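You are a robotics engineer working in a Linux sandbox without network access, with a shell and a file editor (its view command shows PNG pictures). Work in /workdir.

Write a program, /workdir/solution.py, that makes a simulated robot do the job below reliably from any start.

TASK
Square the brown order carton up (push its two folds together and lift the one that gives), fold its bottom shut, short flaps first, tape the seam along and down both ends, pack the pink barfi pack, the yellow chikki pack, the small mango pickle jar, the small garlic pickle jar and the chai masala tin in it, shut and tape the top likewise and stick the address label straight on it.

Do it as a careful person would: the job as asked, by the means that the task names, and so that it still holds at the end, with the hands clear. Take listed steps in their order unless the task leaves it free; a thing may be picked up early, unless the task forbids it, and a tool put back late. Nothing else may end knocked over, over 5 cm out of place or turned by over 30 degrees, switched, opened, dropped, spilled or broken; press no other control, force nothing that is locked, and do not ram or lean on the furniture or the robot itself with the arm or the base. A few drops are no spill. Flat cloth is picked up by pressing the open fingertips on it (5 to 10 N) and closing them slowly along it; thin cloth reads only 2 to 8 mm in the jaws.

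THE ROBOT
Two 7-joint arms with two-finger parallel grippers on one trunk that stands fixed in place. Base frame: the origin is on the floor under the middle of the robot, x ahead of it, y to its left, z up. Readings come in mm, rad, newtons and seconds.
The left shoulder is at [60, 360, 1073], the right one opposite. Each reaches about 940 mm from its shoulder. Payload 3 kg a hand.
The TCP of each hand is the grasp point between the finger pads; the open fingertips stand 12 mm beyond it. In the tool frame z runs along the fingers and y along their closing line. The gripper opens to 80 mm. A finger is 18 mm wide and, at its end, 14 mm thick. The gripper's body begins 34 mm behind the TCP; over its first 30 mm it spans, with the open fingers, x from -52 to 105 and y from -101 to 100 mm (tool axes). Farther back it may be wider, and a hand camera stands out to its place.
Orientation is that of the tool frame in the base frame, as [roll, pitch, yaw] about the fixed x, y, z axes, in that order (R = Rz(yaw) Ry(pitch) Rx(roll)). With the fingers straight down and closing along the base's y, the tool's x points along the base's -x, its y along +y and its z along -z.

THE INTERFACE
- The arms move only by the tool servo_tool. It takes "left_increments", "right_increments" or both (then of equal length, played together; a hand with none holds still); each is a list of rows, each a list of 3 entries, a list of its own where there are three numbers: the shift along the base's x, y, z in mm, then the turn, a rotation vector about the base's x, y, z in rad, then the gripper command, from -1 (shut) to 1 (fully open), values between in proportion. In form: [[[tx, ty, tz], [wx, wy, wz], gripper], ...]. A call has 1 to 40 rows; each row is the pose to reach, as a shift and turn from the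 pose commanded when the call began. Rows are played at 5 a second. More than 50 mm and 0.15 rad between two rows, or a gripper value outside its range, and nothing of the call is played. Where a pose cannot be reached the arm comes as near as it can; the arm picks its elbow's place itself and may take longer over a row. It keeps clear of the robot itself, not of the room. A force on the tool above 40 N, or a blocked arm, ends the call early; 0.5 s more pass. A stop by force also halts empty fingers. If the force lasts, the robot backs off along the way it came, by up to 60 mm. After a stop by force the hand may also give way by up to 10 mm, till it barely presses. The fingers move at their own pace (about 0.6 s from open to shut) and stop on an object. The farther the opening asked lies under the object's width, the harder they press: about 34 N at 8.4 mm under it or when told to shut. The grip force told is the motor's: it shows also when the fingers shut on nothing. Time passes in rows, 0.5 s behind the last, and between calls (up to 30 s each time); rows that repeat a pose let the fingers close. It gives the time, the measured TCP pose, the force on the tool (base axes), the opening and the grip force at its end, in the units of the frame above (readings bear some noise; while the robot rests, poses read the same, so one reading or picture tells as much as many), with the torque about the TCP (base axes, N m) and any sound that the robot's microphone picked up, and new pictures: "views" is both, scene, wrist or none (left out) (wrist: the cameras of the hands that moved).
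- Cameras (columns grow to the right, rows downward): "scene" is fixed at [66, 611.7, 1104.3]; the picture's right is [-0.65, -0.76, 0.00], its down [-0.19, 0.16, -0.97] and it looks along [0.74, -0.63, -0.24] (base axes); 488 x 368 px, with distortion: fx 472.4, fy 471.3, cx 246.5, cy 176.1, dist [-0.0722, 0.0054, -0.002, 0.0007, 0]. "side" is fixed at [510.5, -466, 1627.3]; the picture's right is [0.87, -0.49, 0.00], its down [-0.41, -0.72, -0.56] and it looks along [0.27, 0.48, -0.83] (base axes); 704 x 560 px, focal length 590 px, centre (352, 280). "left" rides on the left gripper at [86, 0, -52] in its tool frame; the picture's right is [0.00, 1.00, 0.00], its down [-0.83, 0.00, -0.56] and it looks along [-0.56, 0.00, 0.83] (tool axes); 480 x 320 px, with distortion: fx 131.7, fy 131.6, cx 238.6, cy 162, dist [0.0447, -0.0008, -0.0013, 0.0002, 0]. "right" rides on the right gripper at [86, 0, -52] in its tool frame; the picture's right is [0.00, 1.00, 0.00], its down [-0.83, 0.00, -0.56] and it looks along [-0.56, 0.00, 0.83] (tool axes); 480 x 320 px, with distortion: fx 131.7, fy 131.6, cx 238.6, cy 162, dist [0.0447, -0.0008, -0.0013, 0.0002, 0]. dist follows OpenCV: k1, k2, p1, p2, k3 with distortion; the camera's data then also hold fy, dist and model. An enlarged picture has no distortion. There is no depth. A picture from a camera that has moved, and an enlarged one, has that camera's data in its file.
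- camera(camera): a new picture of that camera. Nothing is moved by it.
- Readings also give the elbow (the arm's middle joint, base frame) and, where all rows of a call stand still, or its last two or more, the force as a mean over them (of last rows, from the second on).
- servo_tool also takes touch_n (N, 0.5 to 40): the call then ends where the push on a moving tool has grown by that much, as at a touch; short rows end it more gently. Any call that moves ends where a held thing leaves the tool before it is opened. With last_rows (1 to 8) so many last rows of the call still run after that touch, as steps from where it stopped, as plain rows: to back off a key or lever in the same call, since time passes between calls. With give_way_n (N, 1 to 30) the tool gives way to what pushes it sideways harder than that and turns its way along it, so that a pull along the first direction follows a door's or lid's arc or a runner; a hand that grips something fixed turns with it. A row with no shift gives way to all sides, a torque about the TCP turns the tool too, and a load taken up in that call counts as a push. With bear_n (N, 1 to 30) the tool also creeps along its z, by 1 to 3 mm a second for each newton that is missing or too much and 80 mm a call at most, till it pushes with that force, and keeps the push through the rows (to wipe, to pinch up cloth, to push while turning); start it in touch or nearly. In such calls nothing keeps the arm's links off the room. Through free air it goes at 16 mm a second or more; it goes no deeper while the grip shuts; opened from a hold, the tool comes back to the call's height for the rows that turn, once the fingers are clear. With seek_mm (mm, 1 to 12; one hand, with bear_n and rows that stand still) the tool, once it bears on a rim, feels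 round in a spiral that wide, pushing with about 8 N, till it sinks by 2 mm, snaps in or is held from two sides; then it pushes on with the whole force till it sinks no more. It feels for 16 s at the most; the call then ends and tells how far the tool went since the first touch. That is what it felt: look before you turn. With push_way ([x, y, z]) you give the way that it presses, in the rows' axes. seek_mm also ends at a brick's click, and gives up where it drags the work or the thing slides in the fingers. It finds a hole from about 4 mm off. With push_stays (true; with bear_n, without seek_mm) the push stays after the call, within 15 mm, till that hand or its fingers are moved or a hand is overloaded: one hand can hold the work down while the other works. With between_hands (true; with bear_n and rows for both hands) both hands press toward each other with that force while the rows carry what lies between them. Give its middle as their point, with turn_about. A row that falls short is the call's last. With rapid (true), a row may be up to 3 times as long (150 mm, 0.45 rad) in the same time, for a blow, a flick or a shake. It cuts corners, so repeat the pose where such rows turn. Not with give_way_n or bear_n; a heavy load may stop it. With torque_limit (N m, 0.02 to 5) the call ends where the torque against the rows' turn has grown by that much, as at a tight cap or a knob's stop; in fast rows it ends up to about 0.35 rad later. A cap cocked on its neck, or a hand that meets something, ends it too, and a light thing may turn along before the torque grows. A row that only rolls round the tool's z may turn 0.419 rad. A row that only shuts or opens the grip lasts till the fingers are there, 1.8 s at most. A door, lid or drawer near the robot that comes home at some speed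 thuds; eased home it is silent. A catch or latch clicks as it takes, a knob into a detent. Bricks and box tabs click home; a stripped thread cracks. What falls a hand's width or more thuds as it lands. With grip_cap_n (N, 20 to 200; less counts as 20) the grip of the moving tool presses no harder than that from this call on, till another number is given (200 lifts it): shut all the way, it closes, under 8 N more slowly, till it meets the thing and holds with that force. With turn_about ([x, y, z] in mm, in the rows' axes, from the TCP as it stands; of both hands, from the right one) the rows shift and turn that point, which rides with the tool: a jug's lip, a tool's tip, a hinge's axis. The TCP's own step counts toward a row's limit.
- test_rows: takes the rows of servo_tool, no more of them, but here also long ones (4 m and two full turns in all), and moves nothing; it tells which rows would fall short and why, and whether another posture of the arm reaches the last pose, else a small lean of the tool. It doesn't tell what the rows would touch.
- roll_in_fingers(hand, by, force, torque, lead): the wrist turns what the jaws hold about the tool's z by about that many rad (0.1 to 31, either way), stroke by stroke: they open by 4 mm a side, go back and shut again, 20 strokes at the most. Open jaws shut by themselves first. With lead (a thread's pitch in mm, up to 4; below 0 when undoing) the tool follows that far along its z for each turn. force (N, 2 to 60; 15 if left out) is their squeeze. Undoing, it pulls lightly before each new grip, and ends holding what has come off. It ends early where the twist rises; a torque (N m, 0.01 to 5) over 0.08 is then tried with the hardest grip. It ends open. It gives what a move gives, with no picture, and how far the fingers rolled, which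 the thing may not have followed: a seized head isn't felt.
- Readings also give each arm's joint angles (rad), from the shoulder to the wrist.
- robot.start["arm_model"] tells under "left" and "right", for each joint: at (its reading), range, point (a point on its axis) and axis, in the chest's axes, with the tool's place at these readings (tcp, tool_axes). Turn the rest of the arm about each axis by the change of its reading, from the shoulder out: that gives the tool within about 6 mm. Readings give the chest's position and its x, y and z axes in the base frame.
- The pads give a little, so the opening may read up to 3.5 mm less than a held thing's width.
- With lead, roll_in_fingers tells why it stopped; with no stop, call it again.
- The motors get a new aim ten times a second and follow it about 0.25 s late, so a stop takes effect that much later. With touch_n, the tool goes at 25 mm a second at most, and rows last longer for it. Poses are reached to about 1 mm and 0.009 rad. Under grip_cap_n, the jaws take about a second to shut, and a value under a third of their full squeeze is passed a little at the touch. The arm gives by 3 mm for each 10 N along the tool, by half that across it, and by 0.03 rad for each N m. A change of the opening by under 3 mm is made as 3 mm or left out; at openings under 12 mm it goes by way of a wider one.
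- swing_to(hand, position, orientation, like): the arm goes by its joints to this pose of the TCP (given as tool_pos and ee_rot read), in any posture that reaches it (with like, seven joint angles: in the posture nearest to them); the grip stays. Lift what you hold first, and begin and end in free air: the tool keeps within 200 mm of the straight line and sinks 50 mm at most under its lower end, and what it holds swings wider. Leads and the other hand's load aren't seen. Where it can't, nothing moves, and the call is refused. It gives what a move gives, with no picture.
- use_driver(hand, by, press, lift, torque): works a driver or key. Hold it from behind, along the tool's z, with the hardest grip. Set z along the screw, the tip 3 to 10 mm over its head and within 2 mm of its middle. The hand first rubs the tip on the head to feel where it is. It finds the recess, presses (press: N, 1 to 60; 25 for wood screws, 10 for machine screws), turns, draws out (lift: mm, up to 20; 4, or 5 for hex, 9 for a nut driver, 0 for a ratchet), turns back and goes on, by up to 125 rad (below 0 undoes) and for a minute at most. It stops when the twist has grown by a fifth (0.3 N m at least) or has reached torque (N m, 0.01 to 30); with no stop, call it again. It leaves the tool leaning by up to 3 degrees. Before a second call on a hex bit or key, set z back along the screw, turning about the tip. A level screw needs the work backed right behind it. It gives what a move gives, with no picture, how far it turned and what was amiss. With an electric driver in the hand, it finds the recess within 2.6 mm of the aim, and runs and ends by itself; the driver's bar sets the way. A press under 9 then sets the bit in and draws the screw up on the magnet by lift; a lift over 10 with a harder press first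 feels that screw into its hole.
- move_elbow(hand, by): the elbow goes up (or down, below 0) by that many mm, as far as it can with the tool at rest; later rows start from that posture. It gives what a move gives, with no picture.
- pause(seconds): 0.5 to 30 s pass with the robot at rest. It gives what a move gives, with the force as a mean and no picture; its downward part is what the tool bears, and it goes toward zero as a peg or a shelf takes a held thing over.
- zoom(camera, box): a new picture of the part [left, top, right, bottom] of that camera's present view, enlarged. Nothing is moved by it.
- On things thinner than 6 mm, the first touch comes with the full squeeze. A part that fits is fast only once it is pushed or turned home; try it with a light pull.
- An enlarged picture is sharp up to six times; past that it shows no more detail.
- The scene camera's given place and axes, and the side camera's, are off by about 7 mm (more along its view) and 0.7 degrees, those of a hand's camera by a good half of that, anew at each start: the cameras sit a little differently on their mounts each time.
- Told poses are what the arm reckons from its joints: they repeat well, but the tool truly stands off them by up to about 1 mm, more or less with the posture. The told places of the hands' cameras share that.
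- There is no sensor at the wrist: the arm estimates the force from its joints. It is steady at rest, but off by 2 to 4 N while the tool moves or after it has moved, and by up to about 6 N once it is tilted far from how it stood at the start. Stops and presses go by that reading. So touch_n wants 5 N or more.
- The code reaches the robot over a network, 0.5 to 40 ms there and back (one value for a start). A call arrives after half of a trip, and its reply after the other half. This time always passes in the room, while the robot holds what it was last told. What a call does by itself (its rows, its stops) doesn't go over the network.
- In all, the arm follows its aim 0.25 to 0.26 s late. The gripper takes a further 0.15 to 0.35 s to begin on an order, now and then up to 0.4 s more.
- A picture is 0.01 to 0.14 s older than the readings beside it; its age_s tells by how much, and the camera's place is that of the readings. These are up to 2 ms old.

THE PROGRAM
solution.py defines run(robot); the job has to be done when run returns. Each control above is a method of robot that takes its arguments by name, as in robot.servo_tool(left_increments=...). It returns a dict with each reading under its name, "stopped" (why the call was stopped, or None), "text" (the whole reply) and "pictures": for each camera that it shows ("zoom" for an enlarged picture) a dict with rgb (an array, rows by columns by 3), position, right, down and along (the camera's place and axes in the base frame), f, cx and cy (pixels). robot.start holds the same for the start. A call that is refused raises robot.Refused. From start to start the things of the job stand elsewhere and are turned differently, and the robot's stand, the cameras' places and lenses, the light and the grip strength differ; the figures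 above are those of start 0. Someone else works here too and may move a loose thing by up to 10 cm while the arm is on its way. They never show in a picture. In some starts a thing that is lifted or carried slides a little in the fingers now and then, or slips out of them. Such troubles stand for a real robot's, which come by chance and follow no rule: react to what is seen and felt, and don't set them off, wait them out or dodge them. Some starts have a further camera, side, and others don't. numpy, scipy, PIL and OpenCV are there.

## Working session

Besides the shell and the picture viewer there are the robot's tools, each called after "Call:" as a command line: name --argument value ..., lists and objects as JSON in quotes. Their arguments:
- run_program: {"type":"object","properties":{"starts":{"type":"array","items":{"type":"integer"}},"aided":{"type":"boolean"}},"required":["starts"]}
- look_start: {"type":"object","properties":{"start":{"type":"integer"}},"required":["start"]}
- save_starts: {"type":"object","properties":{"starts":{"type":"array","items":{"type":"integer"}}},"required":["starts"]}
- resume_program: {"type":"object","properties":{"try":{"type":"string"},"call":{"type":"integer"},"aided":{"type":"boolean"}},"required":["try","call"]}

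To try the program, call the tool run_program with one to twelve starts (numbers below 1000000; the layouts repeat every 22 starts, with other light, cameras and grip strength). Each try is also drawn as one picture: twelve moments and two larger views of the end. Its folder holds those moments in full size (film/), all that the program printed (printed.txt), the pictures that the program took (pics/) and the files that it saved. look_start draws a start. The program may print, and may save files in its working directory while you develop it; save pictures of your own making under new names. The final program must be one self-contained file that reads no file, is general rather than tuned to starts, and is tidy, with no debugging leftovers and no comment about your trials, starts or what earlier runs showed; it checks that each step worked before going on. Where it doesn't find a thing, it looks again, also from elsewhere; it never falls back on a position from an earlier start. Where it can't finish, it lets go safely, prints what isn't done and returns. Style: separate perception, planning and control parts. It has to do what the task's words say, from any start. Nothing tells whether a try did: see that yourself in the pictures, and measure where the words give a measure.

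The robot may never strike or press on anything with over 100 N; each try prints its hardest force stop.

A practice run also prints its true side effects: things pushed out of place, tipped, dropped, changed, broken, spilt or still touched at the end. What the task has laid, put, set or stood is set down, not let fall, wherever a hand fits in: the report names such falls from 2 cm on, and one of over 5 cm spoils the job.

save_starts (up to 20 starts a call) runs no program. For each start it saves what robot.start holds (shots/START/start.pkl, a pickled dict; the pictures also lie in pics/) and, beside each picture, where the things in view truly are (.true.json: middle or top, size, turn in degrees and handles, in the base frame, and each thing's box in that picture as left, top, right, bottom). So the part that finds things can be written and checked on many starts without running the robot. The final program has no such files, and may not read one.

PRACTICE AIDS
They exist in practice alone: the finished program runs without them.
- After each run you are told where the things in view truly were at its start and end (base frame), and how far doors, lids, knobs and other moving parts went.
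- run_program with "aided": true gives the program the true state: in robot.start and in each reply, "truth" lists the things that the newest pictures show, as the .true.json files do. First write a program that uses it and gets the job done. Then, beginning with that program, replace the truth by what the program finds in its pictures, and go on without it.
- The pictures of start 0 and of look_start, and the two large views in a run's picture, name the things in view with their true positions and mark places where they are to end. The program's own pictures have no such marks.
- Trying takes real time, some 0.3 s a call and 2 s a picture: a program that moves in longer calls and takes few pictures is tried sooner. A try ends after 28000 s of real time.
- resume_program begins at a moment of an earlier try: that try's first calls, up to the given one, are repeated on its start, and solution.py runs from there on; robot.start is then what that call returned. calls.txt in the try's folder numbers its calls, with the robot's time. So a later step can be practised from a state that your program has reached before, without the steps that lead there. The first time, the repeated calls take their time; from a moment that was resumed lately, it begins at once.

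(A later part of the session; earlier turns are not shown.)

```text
truly, at the end (base frame, mm): brown order carton middle [630.0, -138.0, 792.0], turned 155.0 degrees; pink barfi pack middle [761.0, -71.0, 765.0], turned -115.0 degrees; brown order carton inside top [667.0, -60.0, 748.0], turned 155.0 degrees; yellow chikki pack middle [679.0, -34.0, 758.0], turned -115.0 degrees; small mango pickle jar middle [596.0, 5.0, 769.0], turned 156.0 degrees; small garlic pickle jar middle [646.0, -104.0, 765.0], turned 158.0 degrees; chai masala tin middle [573.0, -47.0, 768.0], turned -55.0 degrees; address label middle [648.0, -98.0, 845.0], turned -115.0 degrees; brown order carton front top flap middle [648.0, -99.0, 843.0], turned to 90.2 degrees (shut 90.0, open 0.0); red tape gun middle [757.0, -378.0, 769.0], turned 6.0 degrees; brown order carton right top flap middle [596.0, -26.0, 839.0], turned to 89.9 degrees (shut 90.0, open 0.0); brown order carton right wall middle [557.0, -7.0, 792.0], turned to 89.7 degrees (shut 90.0, open 0.0); brown order carton back top flap middle [685.0, -20.0, 843.0], turned to 90.1 degrees (shut 90.0, open 0.0); brown order carton left top flap middle [738.0, -93.0, 839.0], turned to 89.9 degrees (shut 90.0, open 0.0); brown order carton back wall middle [704.0, 19.0, 792.0], turned to 90.3 degrees (shut 90.0, open 0.0)
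truly, parts that move: brown order carton back bottom flap turns from 90 (shut) to 0 (open) degrees: 0 at the start, 0 to 90.3 on the way, 90 at the end; brown order carton right bottom flap turns from 90 (shut) to 0 (open) degrees: -0 at the start, -0 to 115.3 on the way, 89.7 at the end; brown order carton back wall turns from 90 (shut) to 0 (open) degrees: 178 at the start, 47.3 to 178 on the way, 90.3 at the end; brown order carton right wall turns from 90 (shut) to 0 (open) degrees: 2 at the start, 2 to 132.7 on the way, 89.7 at the end; brown order carton back top flap turns from 90 (shut) to 0 (open) degrees: 0 at the start, -0.3 to 90.3 on the way, 90.1 at the end; brown order carton right top flap turns from 90 (shut) to 0 (open) degrees: -0 at the start, -1.3 to 114.7 on the way, 89.9 at the end; brown order carton front bottom flap turns from 90 (shut) to 0 (open) degrees: 0 at the start, -0.1 to 90.3 on the way, 90 at the end; brown order carton left bottom flap turns from 90 (shut) to 0 (open) degrees: 0 at the start, 0 to 116.4 on the way, 89.7 at the end
Trouble in trying to tape the bottom: stopped in row 14 (right hand): the held thing left the tool; the commanded pose is now the measured one
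Trouble in trying to tape the bottom: stopped in row 5 (right hand): the held thing left the tool; the commanded pose is now the measured one
Trouble in trying to tape the bottom: stopped in row 15 (right hand): the held thing left the tool; the commanded pose is now the measured one
Trouble in trying to tape the bottom: stopped in row 5 (right hand): the held thing left the tool; the commanded pose is now the measured one
Trouble in trying to tape the top: stopped in row 4 (right hand): the held thing left the tool; the commanded pose is now the measured one

start 13: the program ran to its end; ended at 1206 s after 505 calls; force stops 0; side effects: none; picture: runs/086_start13/film.png
truly, at the start (base frame, mm): brown order carton middle [710.0, 24.0, 742.0], turned -96.0 degrees; pink barfi pack middle [753.0, 374.0, 758.0], turned 1.0 degrees; brown order carton inside top [666.0, 28.0, 828.0], turned -96.0 degrees; yellow chikki pack middle [834.0, 284.0, 755.0], turned 3.0 degrees; small mango pickle jar middle [595.0, 234.0, 761.0], turned -70.0 degrees; small garlic pickle jar middle [627.0, 330.0, 761.0], turned -93.0 degrees; chai masala tin middle [681.0, 231.0, 761.0], turned -75.0 degrees; address label middle [884.0, -297.0, 815.0], turned -65.0 degrees; brown order carton back bottom flap middle [600.0, -136.0, 752.0], turned to 0.0 degrees (shut 90.0, open 0.0); brown order carton back wall middle [693.0, -145.0, 752.0], turned to 178.0 degrees (shut 90.0, open 0.0); brown order carton back top flap middle [787.0, -154.0, 752.0], turned to 0.0 degrees (shut 90.0, open 0.0); brown order carton front bottom flap middle [617.0, 33.0, 742.0], turned to 0.0 degrees (shut 90.0, open 0.0); brown order carton left bottom flap middle [624.0,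 68.0, 749.0], turned to 0.0 degrees (shut 90.0, open 0.0); brown order carton left wall middle [714.0, 59.0, 749.0], turned to 2.0 degrees (shut 90.0, open 0.0); brown order carton front top flap middle [804.0, 15.0, 742.0], turned to 0.0 degrees (shut 90.0, open 0.0); brown order carton left top flap middle [803.0, 50.0, 749.0], turned to 0.0 degrees (shut 90.0, open 0.0)
truly, at the end (base frame, mm): brown order carton middle [633.0, -129.0, 792.0], turned 160.0 degrees; pink barfi pack middle [758.0, -53.0, 765.0], turned -110.0 degrees; brown order carton inside top [664.0, -47.0, 748.0], turned 160.0 degrees; yellow chikki pack middle [673.0, -20.0, 758.0], turned -110.0 degrees; small mango pickle jar middle [646.0, -93.0, 765.0], turned 179.0 degrees; small garlic pickle jar middle [589.0, 13.0, 769.0], turned 152.0 degrees; chai masala tin middle [569.0, -41.0, 768.0], turned -6.0 degrees; address label middle [647.0, -87.0, 845.0], turned -111.0 degrees; brown order carton front top flap middle [648.0, -88.0, 843.0], turned to 90.2 degrees (shut 90.0, open 0.0); brown order carton right top flap middle [590.0, -20.0, 839.0], turned to 89.9 degrees (shut 90.0, open 0.0); brown order carton back top flap middle [678.0, -6.0, 843.0], turned to 90.1 degrees (shut 90.0, open 0.0); brown order carton right wall middle [549.0, -5.0, 792.0], turned to 89.7 degrees (shut 90.0, open 0.0); red tape gun middle [763.0, -481.0, 769.0], turned 9.0 degrees; brown order carton back wall middle [693.0, 34.0, 792.0], turned to 90.3 degrees (shut 90.0, open 0.0); brown order carton left top flap middle [737.0, -75.0, 839.0], turned to 89.9 degrees (shut 90.0, open 0.0)
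truly, parts that move: brown order carton back bottom flap turns from 90 (shut) to 0 (open) degrees: 0 at the start, 0 to 90.3 on the way, 90 at the end; brown order carton back wall turns from 90 (shut) to 0 (open) degrees: 178 at the start, 47.3 to 178 on the way, 90.3 at the end; brown order carton back top flap turns from 90 (shut) to 0 (open) degrees: 0 at the start, 0 to 90.3 on the way, 90.1 at the end; brown order carton front bottom flap turns from 90 (shut) to 0 (open) degrees: 0 at the start, 0 to 90.3 on the way, 90 at the end; brown order carton left bottom flap turns from 90 (shut) to 0 (open) degrees: 0 at the start, 0 to 116 on the way, 89.7 at the end; brown order carton left wall turns from 90 (shut) to 0 (open) degrees: 2 at the start, 2 to 132.7 on the way, 89.7 at the end; brown order carton front top flap turns from 90 (shut) to 0 (open) degrees: 0 at the start, -0.1 to 90.3 on the way, 90.2 at the end; brown order carton left top flap turns from 90 (shut) to 0 (open) degrees: 0 at the start, -1.5 to 114.1 on the way, 89.9 at the end
Trouble in trying to pack the goods: stopped in row 3 (left hand): the held thing left the tool; the commanded pose is now the measured one

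start 14: the program ran to its end; ended at 1198 s after 505 calls; force stops 0; side effects: none; picture: runs/086_start14/film.png
truly, at the start (base frame, mm): brown order carton middle [670.0, 40.0, 742.0], turned -95.0 degrees; pink barfi pack middle [765.0, 390.0, 758.0], turned 9.0 degrees; brown order carton inside top [626.0, 43.0, 828.0], turned -95.0 degrees; yellow chikki pack middle [862.0, 247.0, 755.0], turned -30.0 degrees; small mango pickle jar middle [655.0, 231.0, 761.0], turned -119.0 degrees; small garlic pickle jar middle [607.0, 332.0, 761.0], turned -91.0 degrees; chai masala tin middle [747.0, 222.0, 761.0], turned -95.0 degrees; address label middle [884.0, -292.0, 815.0], turned -72.0 degrees; brown order carton back bottom flap middle [563.0, -122.0, 752.0], turned to 0.0 degrees (shut 90.0, open 0.0); brown order carton back wall middle [656.0, -130.0, 752.0], turned to 178.0 degrees (shut 90.0, open 0.0); brown order carton back top flap middle [750.0, -138.0, 752.0], turned to 0.0 degrees (shut 90.0, open 0.0); brown order carton front bottom flap middle [577.0, 47.0, 742.0], turned to 0.0 degrees (shut 90.0, open 0.0); brown order carton left bottom flap middle [584.0, 82.0, 749.0], turned to 0.0 degrees (shut 90.0, open 0.0); brown order carton left wall middle [673.0, 75.0, 749.0], turned to 2.0 degrees (shut 90.0, open 0.0); brown order carton front top flap middle [764.0, 32.0, 742.0], turned to 0.0 degrees (shut 90.0, open 0.0); brown order carton left top flap middle [763.0, 67.0, 749.0], turned to 0.0 degrees (shut 90.0, open 0.0)
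truly, at the end (base frame, mm): brown order carton middle [619.0, -142.0, 792.0], turned 155.0 degrees; pink barfi pack middle [748.0, -75.0, 765.0], turned -115.0 degrees; brown order carton inside top [655.0, -64.0, 748.0], turned 155.0 degrees; yellow chikki pack middle [669.0, -38.0, 758.0], turned -115.0 degrees; small mango pickle jar middle [582.0, 2.0, 769.0], turned 127.0 degrees; small garlic pickle jar middle [636.0, -108.0, 765.0], turned 149.0 degrees; chai masala tin middle [561.0, -50.0, 768.0], turned -35.0 degrees; address label middle [642.0, -105.0, 845.0], turned -115.0 degrees; brown order carton front top flap middle [637.0, -103.0, 843.0], turned to 90.2 degrees (shut 90.0, open 0.0); brown order carton right top flap middle [583.0, -31.0, 839.0], turned to 89.9 degrees (shut 90.0, open 0.0); brown order carton left top flap middle [726.0, -96.0, 839.0], turned to 89.9 degrees (shut 90.0, open 0.0); brown order carton right wall middle [544.0, -13.0, 792.0], turned to 89.7 degrees (shut 90.0, open 0.0); red tape gun middle [771.0, -483.0, 769.0], turned -7.0 degrees; brown order carton back top flap middle [673.0, -23.0, 843.0], turned to 90.1 degrees (shut 90.0, open 0.0); brown order carton back wall middle [690.0, 16.0, 792.0], turned to 90.3 degrees (shut 90.0, open 0.0)
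truly, parts that move: brown order carton back bottom flap turns from 90 (shut) to 0 (open) degrees: 0 at the start, -0.1 to 90.3 on the way, 90 at the end; brown order carton back wall turns from 90 (shut) to 0 (open) degrees: 178 at the start, 47.4 to 178 on the way, 90.3 at the end; brown order carton back top flap turns from 90 (shut) to 0 (open) degrees: 0 at the start, -0.2 to 90.3 on the way, 90.1 at the end; brown order carton front bottom flap turns from 90 (shut) to 0 (open) degrees: 0 at the start, -0.3 to 90.3 on the way, 90 at the end; brown order carton left bottom flap turns from 90 (shut) to 0 (open) degrees: 0 at the start, 0 to 116.3 on the way, 89.7 at the end; brown order carton left wall turns from 90 (shut) to 0 (open) degrees: 2 at the start, 2 to 132.6 on the way, 89.7 at the end; brown order carton front top flap turns from 90 (shut) to 0 (open) degrees: 0 at the start, -0.1 to 90.3 on the way, 90.2 at the end; brown order carton left top flap turns from 90 (shut) to 0 (open) degrees: 0 at the start, -1.5 to 115 on the way, 89.9 at the end

start 15: the program ran to its end; ended at 1036 s after 476 calls; force stops 0; side effects: none; picture: runs/086_start15/film.png
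truly, at the start (base frame, mm): pink barfi pack middle [895.0, 333.0, 758.0], turned 31.0 degrees; brown order carton inside top [632.0, 70.0, 828.0], turned -83.0 degrees; yellow chikki pack middle [888.0, 210.0, 755.0], turned -22.0 degrees; small mango pickle jar middle [697.0, 245.0, 761.0], turned -86.0 degrees; small garlic pickle jar middle [769.0, 398.0, 761.0], turned -120.0 degrees; chai masala tin middle [787.0, 261.0, 761.0], turned -90.0 degrees; address label middle [958.0, -291.0, 815.0], turned -88.0 degrees; brown order carton back bottom flap middle [605.0, -105.0, 752.0], turned to 0.0 degrees (shut 90.0, open 0.0); brown order carton right bottom flap middle [613.0, -139.0, 745.0], turned to -0.0 degrees (shut 90.0, open 0.0); brown order carton back wall middle [698.0, -93.0, 752.0], turned to 178.0 degrees (shut 90.0, open 0.0); brown order carton right wall middle [702.0, -128.0, 745.0], turned to 2.0 degrees (shut 90.0, open 0.0); brown order carton front bottom flap middle [583.0, 64.0, 742.0], turned to 0.0 degrees (shut 90.0, open 0.0); brown order carton left bottom flap middle [582.0, 99.0, 749.0], turned to 0.0 degrees (shut 90.0, open 0.0); brown order carton right top flap middle [792.0, -116.0, 745.0], turned to -0.0 degrees (shut 90.0, open 0.0); brown order carton back top flap middle [791.0, -81.0, 752.0], turned to 0.0 degrees (shut 90.0, open 0.0); brown order carton left wall middle [672.0, 111.0, 749.0], turned to 2.0 degrees (shut 90.0, open 0.0)
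truly, at the end (base frame, mm): brown order carton middle [316.0, 168.0, 175.0], turned 89.0 degrees; pink barfi pack middle [895.0, 333.0, 758.0], turned 31.0 degrees; yellow chikki pack middle [888.0, 210.0, 755.0], turned -22.0 degrees; small mango pickle jar middle [697.0, 245.0, 761.0], turned -86.0 degrees; small garlic pickle jar middle [769.0, 398.0, 761.0], turned -120.0 degrees; chai masala tin middle [787.0, 261.0, 761.0], turned -90.0 degrees; address label middle [958.0, -291.0, 815.0], turned -88.0 degrees
truly, parts that move: brown order carton back bottom flap turns from 90 (shut) to 0 (open) degrees: 0 at the start, 0 to 90.3 on the way, 90.3 at the end; brown order carton right bottom flap turns from 90 (shut) to 0 (open) degrees: -0 at the start, -0 to 116.2 on the way, 90 at the end; brown order carton back wall turns from 90 (shut) to 0 (open) degrees: 178 at the start, 47.3 to 178 on the way, 90 at the end; brown order carton right wall turns from 90 (shut) to 0 (open) degrees: 2 at the start, 2 to 132.7 on the way, 90 at the end; brown order carton front bottom flap turns from 90 (shut) to 0 (open) degrees: 0 at the start, -0.1 to 90.3 on the way, 90.2 at the end; brown order carton left bottom flap turns from 90 (shut) to 0 (open) degrees: 0 at the start, 0 to 116.5 on the way, 90 at the end; brown order carton right top flap turns from 90 (shut) to 0 (open) degrees: -0 at the start, -0 to -0 on the way, 0 at the end; brown order carton back top flap turns from 90 (shut) to 0 (open) degrees: 0 at the start, -6.3 to 4.3 on the way, -2.6 at the end
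Trouble in trying to tape the bottom: the tape didn't run down the near end
Trouble in trying to tape the bottom: the tape gun met nothing
Trouble in trying to tape the bottom: stopped in row 6 (right hand): the held thing left the tool; the commanded pose is now the measured one
Trouble in trying to tape the bottom: the tape gun met nothing
Trouble in trying to tape the bottom: the tape didn't run down the near end
Trouble in trying to tape the bottom: the carton isn't to be made out
Trouble in trying to tape the bottom: the carton isn't to be made out
Not done: tape the bottom; tip it on its end; stand it upright; pack the goods; fold the top's short flaps; fold the top's long flaps; tape the top; stick the label on; smooth the label; bring the hands clear

start 16: the program ran to its end; ended at 1264 s after 529 calls; force stops 0; side effects: none; picture: runs/086_start16/film.png
truly, at the start (base frame, mm): brown order carton middle [673.0, 57.0, 742.0], turned -73.0 degrees; pink barfi pack middle [772.0, 389.0, 758.0], turned 25.0 degrees; brown order carton inside top [630.0, 44.0, 828.0], turned -73.0 degrees; yellow chikki pack middle [855.0, 193.0, 755.0], turned -18.0 degrees; small mango pickle jar middle [607.0, 256.0, 761.0], turned -101.0 degrees; small garlic pickle jar middle [658.0, 376.0, 761.0], turned -59.0 degrees; chai masala tin middle [702.0, 258.0, 761.0], turned -53.0 degrees; address label middle [763.0, -310.0, 815.0], turned -87.0 degrees; brown order carton back bottom flap middle [633.0, -133.0, 752.0], turned to 0.0 degrees (shut 90.0, open 0.0); brown order carton back wall middle [723.0, -106.0, 752.0], turned to 178.0 degrees (shut 90.0, open 0.0); brown order carton right bottom flap middle [647.0, -166.0, 745.0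], turned to -0.0 degrees (shut 90.0, open 0.0); brown order carton right wall middle [733.0, -140.0, 745.0], turned to 2.0 degrees (shut 90.0, open 0.0); label feeder middle [789.0, -309.0, 777.0], turned -87.0 degrees; brown order carton back top flap middle [812.0, -78.0, 752.0], turned to 0.0 degrees (shut 90.0, open 0.0); brown order carton front bottom flap middle [583.0, 29.0, 742.0], turned to 0.0 degrees (shut 90.0, open 0.0); brown order carton left bottom flap middle [576.0, 64.0, 749.0], turned to 0.0 degrees (shut 90.0, open 0.0)
truly, at the end (base frame, mm): brown order carton middle [631.0, -127.0, 792.0], turned 160.0 degrees; pink barfi pack middle [755.0, -52.0, 765.0], turned -111.0 degrees; brown order carton inside top [661.0, -46.0, 748.0], turned 160.0 degrees; yellow chikki pack middle [671.0, -18.0, 758.0], turned -111.0 degrees; small mango pickle jar middle [643.0, -90.0, 765.0], turned 148.0 degrees; small garlic pickle jar middle [584.0, 15.0, 769.0], turned -173.0 degrees; chai masala tin middle [566.0, -41.0, 768.0], turned 17.0 degrees; address label middle [646.0, -85.0, 845.0], turned -111.0 degrees; brown order carton front top flap middle [646.0, -87.0, 843.0], turned to 90.2 degrees (shut 90.0, open 0.0); brown order carton right top flap middle [587.0, -18.0, 839.0], turned to 89.9 degrees (shut 90.0, open 0.0); label feeder middle [789.0, -309.0, 777.0], turned -87.0 degrees; brown order carton back top flap middle [676.0, -5.0, 843.0], turned to 90.1 degrees (shut 90.0, open 0.0); brown order carton right wall middle [547.0, -3.0, 792.0], turned to 89.9 degrees (shut 90.0, open 0.0); brown order carton back wall middle [691.0, 36.0, 792.0], turned to 90.1 degrees (shut 90.0, open 0.0); brown order carton left top flap middle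 [735.0, -73.0, 839.0], turned to 89.9 degrees (shut 90.0, open 0.0)
truly, parts that move: brown order carton back bottom flap turns from 90 (shut) to 0 (open) degrees: 0 at the start, -0.2 to 90.3 on the way, 90 at the end; brown order carton back wall turns from 90 (shut) to 0 (open) degrees: 178 at the start, 47.8 to 178 on the way, 90.1 at the end; brown order carton right bottom flap turns from 90 (shut) to 0 (open) degrees: -0 at the start, -0 to 115.4 on the way, 89.7 at the end; brown order carton right wall turns from 90 (shut) to 0 (open) degrees: 2 at the start, 2 to 132.2 on the way, 89.9 at the end; brown order carton back top flap turns from 90 (shut) to 0 (open) degrees: 0 at the start, 0 to 90.3 on the way, 90.1 at the end; brown order carton front bottom flap turns from 90 (shut) to 0 (open) degrees: 0 at the start, -0.2 to 90.3 on the way, 90 at the end; brown order carton left bottom flap turns from 90 (shut) to 0 (open) degrees: 0 at the start, 0 to 116 on the way, 89.7 at the end; brown order carton left wall turns from 90 (shut) to 0 (open) degrees: 2 at the start, 2 to 132.2 on the way, 89.9 at the end
Trouble in trying to square the carton up: there is no room for the hands

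start 17: the program ran to its end; ended at 1275 s after 546 calls; force stops 0; side effects: none; picture: runs/086_start17/film.png
truly, at the start (base frame, mm): brown order carton middle [668.0, 33.0, 742.0], turned -89.0 degrees; pink barfi pack middle [786.0, 374.0, 758.0], turned 15.0 degrees; brown order carton inside top [623.0, 33.0, 828.0], turned -89.0 degrees; yellow chikki pack middle [866.0, 164.0, 755.0], turned 2.0 degrees; small mango pickle jar middle [664.0, 232.0, 761.0], turned -110.0 degrees; small garlic pickle jar middle [678.0, 326.0, 761.0], turned -112.0 degrees; chai masala tin middle [766.0, 249.0, 761.0], turned -77.0 degrees; address label middle [881.0, -273.0, 815.0], turned -108.0 degrees; brown order carton back bottom flap middle [577.0, -138.0, 752.0], turned to 0.0 degrees (shut 90.0, open 0.0); brown order carton right bottom flap middle [582.0, -173.0, 745.0], turned to -0.0 degrees (shut 90.0, open 0.0); brown order carton back wall middle [671.0, -136.0, 752.0], turned to 178.0 degrees (shut 90.0, open 0.0); brown order carton front bottom flap middle [574.0, 32.0, 742.0], turned to 0.0 degrees (shut 90.0, open 0.0); brown order carton right wall middle [671.0, -172.0, 745.0], turned to 2.0 degrees (shut 90.0, open 0.0); brown order carton left bottom flap middle [577.0, 67.0, 749.0], turned to 0.0 degrees (shut 90.0, open 0.0); brown order carton left wall middle [667.0, 69.0, 749.0], turned to 2.0 degrees (shut 90.0, open 0.0); brown order carton back top flap middle [765.0, -135.0, 752.0], turned to 0.0 degrees (shut 90.0, open 0.0)
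truly, at the end (base frame, mm): brown order carton middle [615.0, -148.0, 792.0], turned 158.0 degrees; pink barfi pack middle [743.0, -73.0, 765.0], turned -112.0 degrees; brown order carton inside top [647.0, -67.0, 748.0], turned 158.0 degrees; yellow chikki pack middle [659.0, -39.0, 758.0], turned -112.0 degrees; small mango pickle jar middle [630.0, -110.0, 765.0], turned 138.0 degrees; small garlic pickle jar middle [572.0, -3.0, 769.0], turned 130.0 degrees; chai masala tin middle [552.0, -59.0, 768.0], turned -10.0 degrees; address label middle [633.0, -107.0, 845.0], turned -112.0 degrees; brown order carton front top flap middle [631.0, -108.0, 843.0], turned to 90.2 degrees (shut 90.0, open 0.0); brown order carton right top flap middle [574.0, -38.0, 839.0], turned to 89.9 degrees (shut 90.0, open 0.0); red tape gun middle [750.0, -515.0, 769.0], turned 9.0 degrees; brown order carton left top flap middle [720.0, -97.0, 839.0], turned to 89.9 degrees (shut 90.0, open 0.0); brown order carton back top flap middle [663.0, -27.0, 843.0], turned to 90.2 degrees (shut 90.0, open 0.0); brown order carton right wall middle [534.0, -21.0, 792.0], turned to 89.8 degrees (shut 90.0, open 0.0); brown order carton back wall middle [679.0, 13.0, 792.0], turned to 90.2 degrees (shut 90.0, open 0.0); brown order carton front bottom flap middle [631.0, -108.0, 742.0], turned to 90.0 degrees (shut 90.0, open 0.0)
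truly, parts that move: brown order carton back bottom flap turns from 90 (shut) to 0 (open) degrees: 0 at the start, -0.1 to 90.3 on the way, 90 at the end; brown order carton right bottom flap turns from 90 (shut) to 0 (open) degrees: -0 at the start, -0 to 115.4 on the way, 89.7 at the end; brown order carton back wall turns from 90 (shut) to 0 (open) degrees: 178 at the start, 47.5 to 178 on the way, 90.2 at the end; brown order carton front bottom flap turns from 90 (shut) to 0 (open) degrees: 0 at the start, -0.1 to 90.3 on the way, 90 at the end; brown order carton right wall turns from 90 (shut) to 0 (open) degrees: 2 at the start, 2 to 132.6 on the way, 89.8 at the end; brown order carton left bottom flap turns from 90 (shut) to 0 (open) degrees: 0 at the start, 0 to 116.5 on the way, 89.7 at the end; brown order carton left wall turns from 90 (shut) to 0 (open) degrees: 2 at the start, 2 to 132.6 on the way, 89.8 at the end; brown order carton back top flap turns from 90 (shut) to 0 (open) degrees: 0 at the start, -0.1 to 90.3 on the way, 90.2 at the end
Trouble in trying to tape the top: stopped in row 6 (right hand): the held thing left the tool; the commanded pose is now the measured one

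start 18: the program ran to its end; ended at 896 s after 432 calls; force stops 0; side effects: none; picture: runs/086_start18/film.png
truly, at the start (base frame, mm): brown order carton middle [721.0, 49.0, 742.0], turned -96.0 degrees; pink barfi pack middle [762.0, 328.0, 758.0], turned -18.0 degrees; brown order carton inside top [676.0, 54.0, 828.0], turned -96.0 degrees; yellow chikki pack middle [885.0, 264.0, 755.0], turned 29.0 degrees; small mango pickle jar middle [636.0, 245.0, 761.0], turned -109.0 degrees; small garlic pickle jar middle [616.0, 360.0, 761.0], turned -112.0 degrees; chai masala tin middle [735.0, 230.0, 761.0], turned -99.0 degrees; address label middle [895.0, -228.0, 815.0], turned -109.0 degrees; brown order carton back wall middle [704.0, -120.0, 752.0], turned to 178.0 degrees (shut 90.0, open 0.0); brown order carton back bottom flap middle [611.0, -110.0, 752.0], turned to 0.0 degrees (shut 90.0, open 0.0); brown order carton right wall middle [701.0, -155.0, 745.0], turned to 2.0 degrees (shut 90.0, open 0.0); brown order carton right bottom flap middle [611.0, -146.0, 745.0], turned to -0.0 degrees (shut 90.0, open 0.0); brown order carton back top flap middle [797.0, -129.0, 752.0], turned to 0.0 degrees (shut 90.0, open 0.0); brown order carton right top flap middle [790.0, -163.0, 745.0], turned to -0.0 degrees (shut 90.0, open 0.0); brown order carton left bottom flap middle [635.0, 93.0, 749.0], turned to 0.0 degrees (shut 90.0, open 0.0); brown order carton front bottom flap middle [627.0, 59.0, 742.0], turned to 0.0 degrees (shut 90.0, open 0.0)
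truly, at the end (base frame, mm): brown order carton middle [641.0, -143.0, 876.0], turned -20.0 degrees; pink barfi pack middle [762.0, 328.0, 758.0], turned -18.0 degrees; brown order carton inside top [672.0, -62.0, 921.0], turned -20.0 degrees; yellow chikki pack middle [885.0, 264.0, 755.0], turned 29.0 degrees; small mango pickle jar middle [636.0, 245.0, 761.0], turned -109.0 degrees; small garlic pickle jar middle [616.0, 360.0, 761.0], turned -112.0 degrees; chai masala tin middle [735.0, 230.0, 761.0], turned -99.0 degrees; address label middle [895.0, -228.0, 815.0], turned -109.0 degrees; brown order carton front bottom flap middle [657.0, -103.0, 927.0], turned to 90.3 degrees (shut 90.0, open 0.0); brown order carton left bottom flap middle [598.0, -35.0, 923.0], turned to 90.0 degrees (shut 90.0, open 0.0); brown order carton left wall middle [558.0, -19.0, 876.0], turned to 89.7 degrees (shut 90.0, open 0.0); brown order carton back wall middle [703.0, 19.0, 876.0], turned to 90.3 degrees (shut 90.0, open 0.0); brown order carton back bottom flap middle [688.0, -21.0, 927.0], turned to 90.3 degrees (shut 90.0, open 0.0); brown order carton front top flap middle [642.0, -143.0, 783.0], turned to 0.5 degrees (shut 90.0, open 0.0); brown order carton right bottom flap middle [746.0, -89.0, 923.0], turned to 90.0 degrees (shut 90.0, open 0.0); red tape gun middle [723.0, -574.0, 767.0], turned 59.0 degrees
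truly, parts that move: brown order carton back wall turns from 90 (shut) to 0 (open) degrees: 178 at the start, 47.4 to 178 on the way, 90.3 at the end; brown order carton back bottom flap turns from 90 (shut) to 0 (open) degrees: 0 at the start, -0.2 to 90.3 on the way, 90.3 at the end; brown order carton right wall turns from 90 (shut) to 0 (open) degrees: 2 at the start, 2 to 132.6 on the way, 89.7 at the end; brown order carton right bottom flap turns from 90 (shut) to 0 (open) degrees: -0 at the start, -0 to 115.4 on the way, 90 at the end; brown order carton back top flap turns from 90 (shut) to 0 (open) degrees: 0 at the start, -1.1 to 4.1 on the way, 0.6 at the end; brown order carton right top flap turns from 90 (shut) to 0 (open) degrees: -0 at the start, -0 to 1 on the way, 0.9 at the end; brown order carton left bottom flap turns from 90 (shut) to 0 (open) degrees: 0 at the start, 0 to 116.1 on the way, 90 at the end; brown order carton front bottom flap turns from 90 (shut) to 0 (open) degrees: 0 at the start, -0.2 to 90.3 on the way, 90.3 at the end
Trouble in trying to tape the bottom: stopped in row 10 (right hand): the held thing left the tool; the commanded pose is now the measured one
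Trouble in trying to tape the bottom: the tape gun isn't to be seen
Trouble in trying to tape the bottom: the tape gun isn't to be seen
Trouble in trying to tape the bottom: the tape gun isn't to be seen
Trouble in trying to tape the bottom: the tape gun isn't to be seen
Trouble in trying to tape the bottom: the tape gun isn't to be seen
Trouble in trying to tape the bottom: the tape gun isn't to be seen
Not done: tape the bottom; tip it on its end; stand it upright; pack the goods; fold the top's short flaps; fold the top's long flaps; tape the top; stick the label on; smooth the label; bring the hands clear

start 19: the program ran to its end; ended at 675 s after 302 calls; force stops 0; side effects: none; picture: runs/086_start19/film.png
truly, at the start (base frame, mm): brown order carton middle [702.0, 31.0, 742.0], turned -82.0 degrees; pink barfi pack middle [843.0, 391.0, 758.0], turned -33.0 degrees; brown order carton inside top [658.0, 25.0, 828.0], turned -82.0 degrees; yellow chikki pack middle [895.0, 162.0, 755.0], turned 12.0 degrees; small mango pickle jar middle [686.0, 226.0, 761.0], turned -101.0 degrees; small garlic pickle jar middle [694.0, 366.0, 761.0], turned -64.0 degrees; chai masala tin middle [782.0, 261.0, 761.0], turned -66.0 degrees; address label middle [831.0, -318.0, 815.0], turned -76.0 degrees; brown order carton back bottom flap middle [634.0, -151.0, 752.0], turned to 0.0 degrees (shut 90.0, open 0.0); brown order carton front bottom flap middle [609.0, 17.0, 742.0], turned to 0.0 degrees (shut 90.0, open 0.0); brown order carton left bottom flap middle [608.0, 53.0, 749.0], turned to 0.0 degrees (shut 90.0, open 0.0); brown order carton right bottom flap middle [643.0, -185.0, 745.0], turned to -0.0 degrees (shut 90.0,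 open 0.0); brown order carton back wall middle [727.0, -137.0, 752.0], turned to 178.0 degrees (shut 90.0, open 0.0); brown order carton left wall middle [697.0, 66.0, 749.0], turned to 2.0 degrees (shut 90.0, open 0.0); brown order carton right wall middle [732.0, -172.0, 745.0], turned to 2.0 degrees (shut 90.0, open 0.0); brown order carton back top flap middle [820.0, -124.0, 752.0], turned to 0.0 degrees (shut 90.0, open 0.0)
truly, at the end (base frame, mm): brown order carton middle [636.0, -141.0, 876.0], turned -22.0 degrees; pink barfi pack middle [843.0, 391.0, 758.0], turned -33.0 degrees; brown order carton inside top [668.0, -61.0, 921.0], turned -22.0 degrees; yellow chikki pack middle [895.0, 162.0, 755.0], turned 12.0 degrees; small mango pickle jar middle [686.0, 226.0, 761.0], turned -101.0 degrees; small garlic pickle jar middle [694.0, 366.0, 761.0], turned -64.0 degrees; chai masala tin middle [782.0, 261.0, 761.0], turned -66.0 degrees; address label middle [831.0, -318.0, 815.0], turned -76.0 degrees; brown order carton front bottom flap middle [648.0, -110.0, 953.0], turned to 52.9 degrees (shut 90.0, open 0.0); brown order carton left bottom flap middle [595.0, -32.0, 925.0], turned to 87.5 degrees (shut 90.0, open 0.0); brown order carton back bottom flap middle [688.0, -12.0, 953.0], turned to 52.8 degrees (shut 90.0, open 0.0); brown order carton left wall middle [555.0, -15.0, 876.0], turned to 89.9 degrees (shut 90.0, open 0.0); brown order carton back wall middle [700.0, 20.0, 876.0], turned to 90.1 degrees (shut 90.0, open 0.0); brown order carton right bottom flap middle [741.0, -90.0, 925.0], turned to 87.5 degrees (shut 90.0, open 0.0); brown order carton front top flap middle [636.0, -141.0, 783.0], turned to 0.8 degrees (shut 90.0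, open 0.0); brown order carton right wall middle [781.0, -106.0, 876.0], turned to 89.9 degrees (shut 90.0, open 0.0)
truly, parts that move: brown order carton back bottom flap turns from 90 (shut) to 0 (open) degrees: 0 at the start, -0.1 to 90.3 on the way, 52.8 at the end; brown order carton front bottom flap turns from 90 (shut) to 0 (open) degrees: 0 at the start, -0.1 to 90.3 on the way, 52.9 at the end; brown order carton left bottom flap turns from 90 (shut) to 0 (open) degrees: 0 at the start, 0 to 116.7 on the way, 87.5 at the end; brown order carton right bottom flap turns from 90 (shut) to 0 (open) degrees: -0 at the start, -0 to 115.9 on the way, 87.5 at the end; brown order carton back wall turns from 90 (shut) to 0 (open) degrees: 178 at the start, 47.3 to 178 on the way, 90.1 at the end; brown order carton left wall turns from 90 (shut) to 0 (open) degrees: 2 at the start, 2 to 132.7 on the way, 89.9 at the end; brown order carton right wall turns from 90 (shut) to 0 (open) degrees: 2 at the start, 2 to 132.7 on the way, 89.9 at the end; brown order carton back top flap turns from 90 (shut) to 0 (open) degrees: 0 at the start, -1.2 to 6.1 on the way, 1.1 at the end
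Trouble in trying to tape the bottom: a pose is out of reach
Trouble in trying to tape the bottom: a pose is out of reach
Trouble in trying to tape the bottom: a pose is out of reach
Trouble in trying to tape the bottom: a pose is out of reach
Trouble in trying to tape the bottom: a pose is out of reach
Trouble in trying to tape the bottom: a pose is out of reach
Trouble in trying to tape the bottom: a pose is out of reach
Not done: tape the bottom; tip it on its end; stand it upright; pack the goods; fold the top's short flaps; fold the top's long flaps; tape the top; stick the label on; smooth the label; bring the hands clear
```

```bash
cd /workdir; ls; ls runs | tail -20; wc -l src/*; ls dev
```

```text
dev
pics
runs
shots
solution.py
src
start0
083_start11
083_start12
083_start2
083_start4
083_start6
083_start7
083_start8
083_start9
084_start4
085_start9
086_start1
086_start13
086_start14
086_start15
086_start16
086_start17
086_start18
086_start19
086_start6
086_start9
  227 src/a_head.py
  199 src/b_perc.py
  152 src/c_find.py
  389 src/d_plan.py
  147 src/e_ctrl.py
  579 src/f_job.py
 1693 total
base.py
build.py
col.py
data.py
e.py
e1.py
e10.py
e11.py
e12.py
e13.py
e14.py
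e15.py
e16.py
e17.py
e18.py
e19.py
e2.py
e20.py
e21.py
e22.py
e23.py
e24.py
e25.py
e26.py
e27.py
e28.py
e29.py
e3.py
e4.py
e5.py
e6.py
e7.py
e8.py
e9.py
ed.py
g1.py
g2.py
harness.py
k1.py
k2.py
kin.py
lay.py
lg.py
lib.py
mk.sh
mont.py
p1.py
plantest.py
pv.py
q1.py
q2.py
q3.py
q4.py
q5.py
r1.py
s1.py
sol_v1.py
sq.py
t1.py
t10.py
t11.py
t12.py
t2.py
t3.py
t4.py
t5.py
t6.py
t7.py
t8.py
t9.py
v1.py
v2.py
v3.py
viz.py
x1.py
x2.py
x3.py
x4.py
x5.py
x6.py
x7.py
x8.py
```

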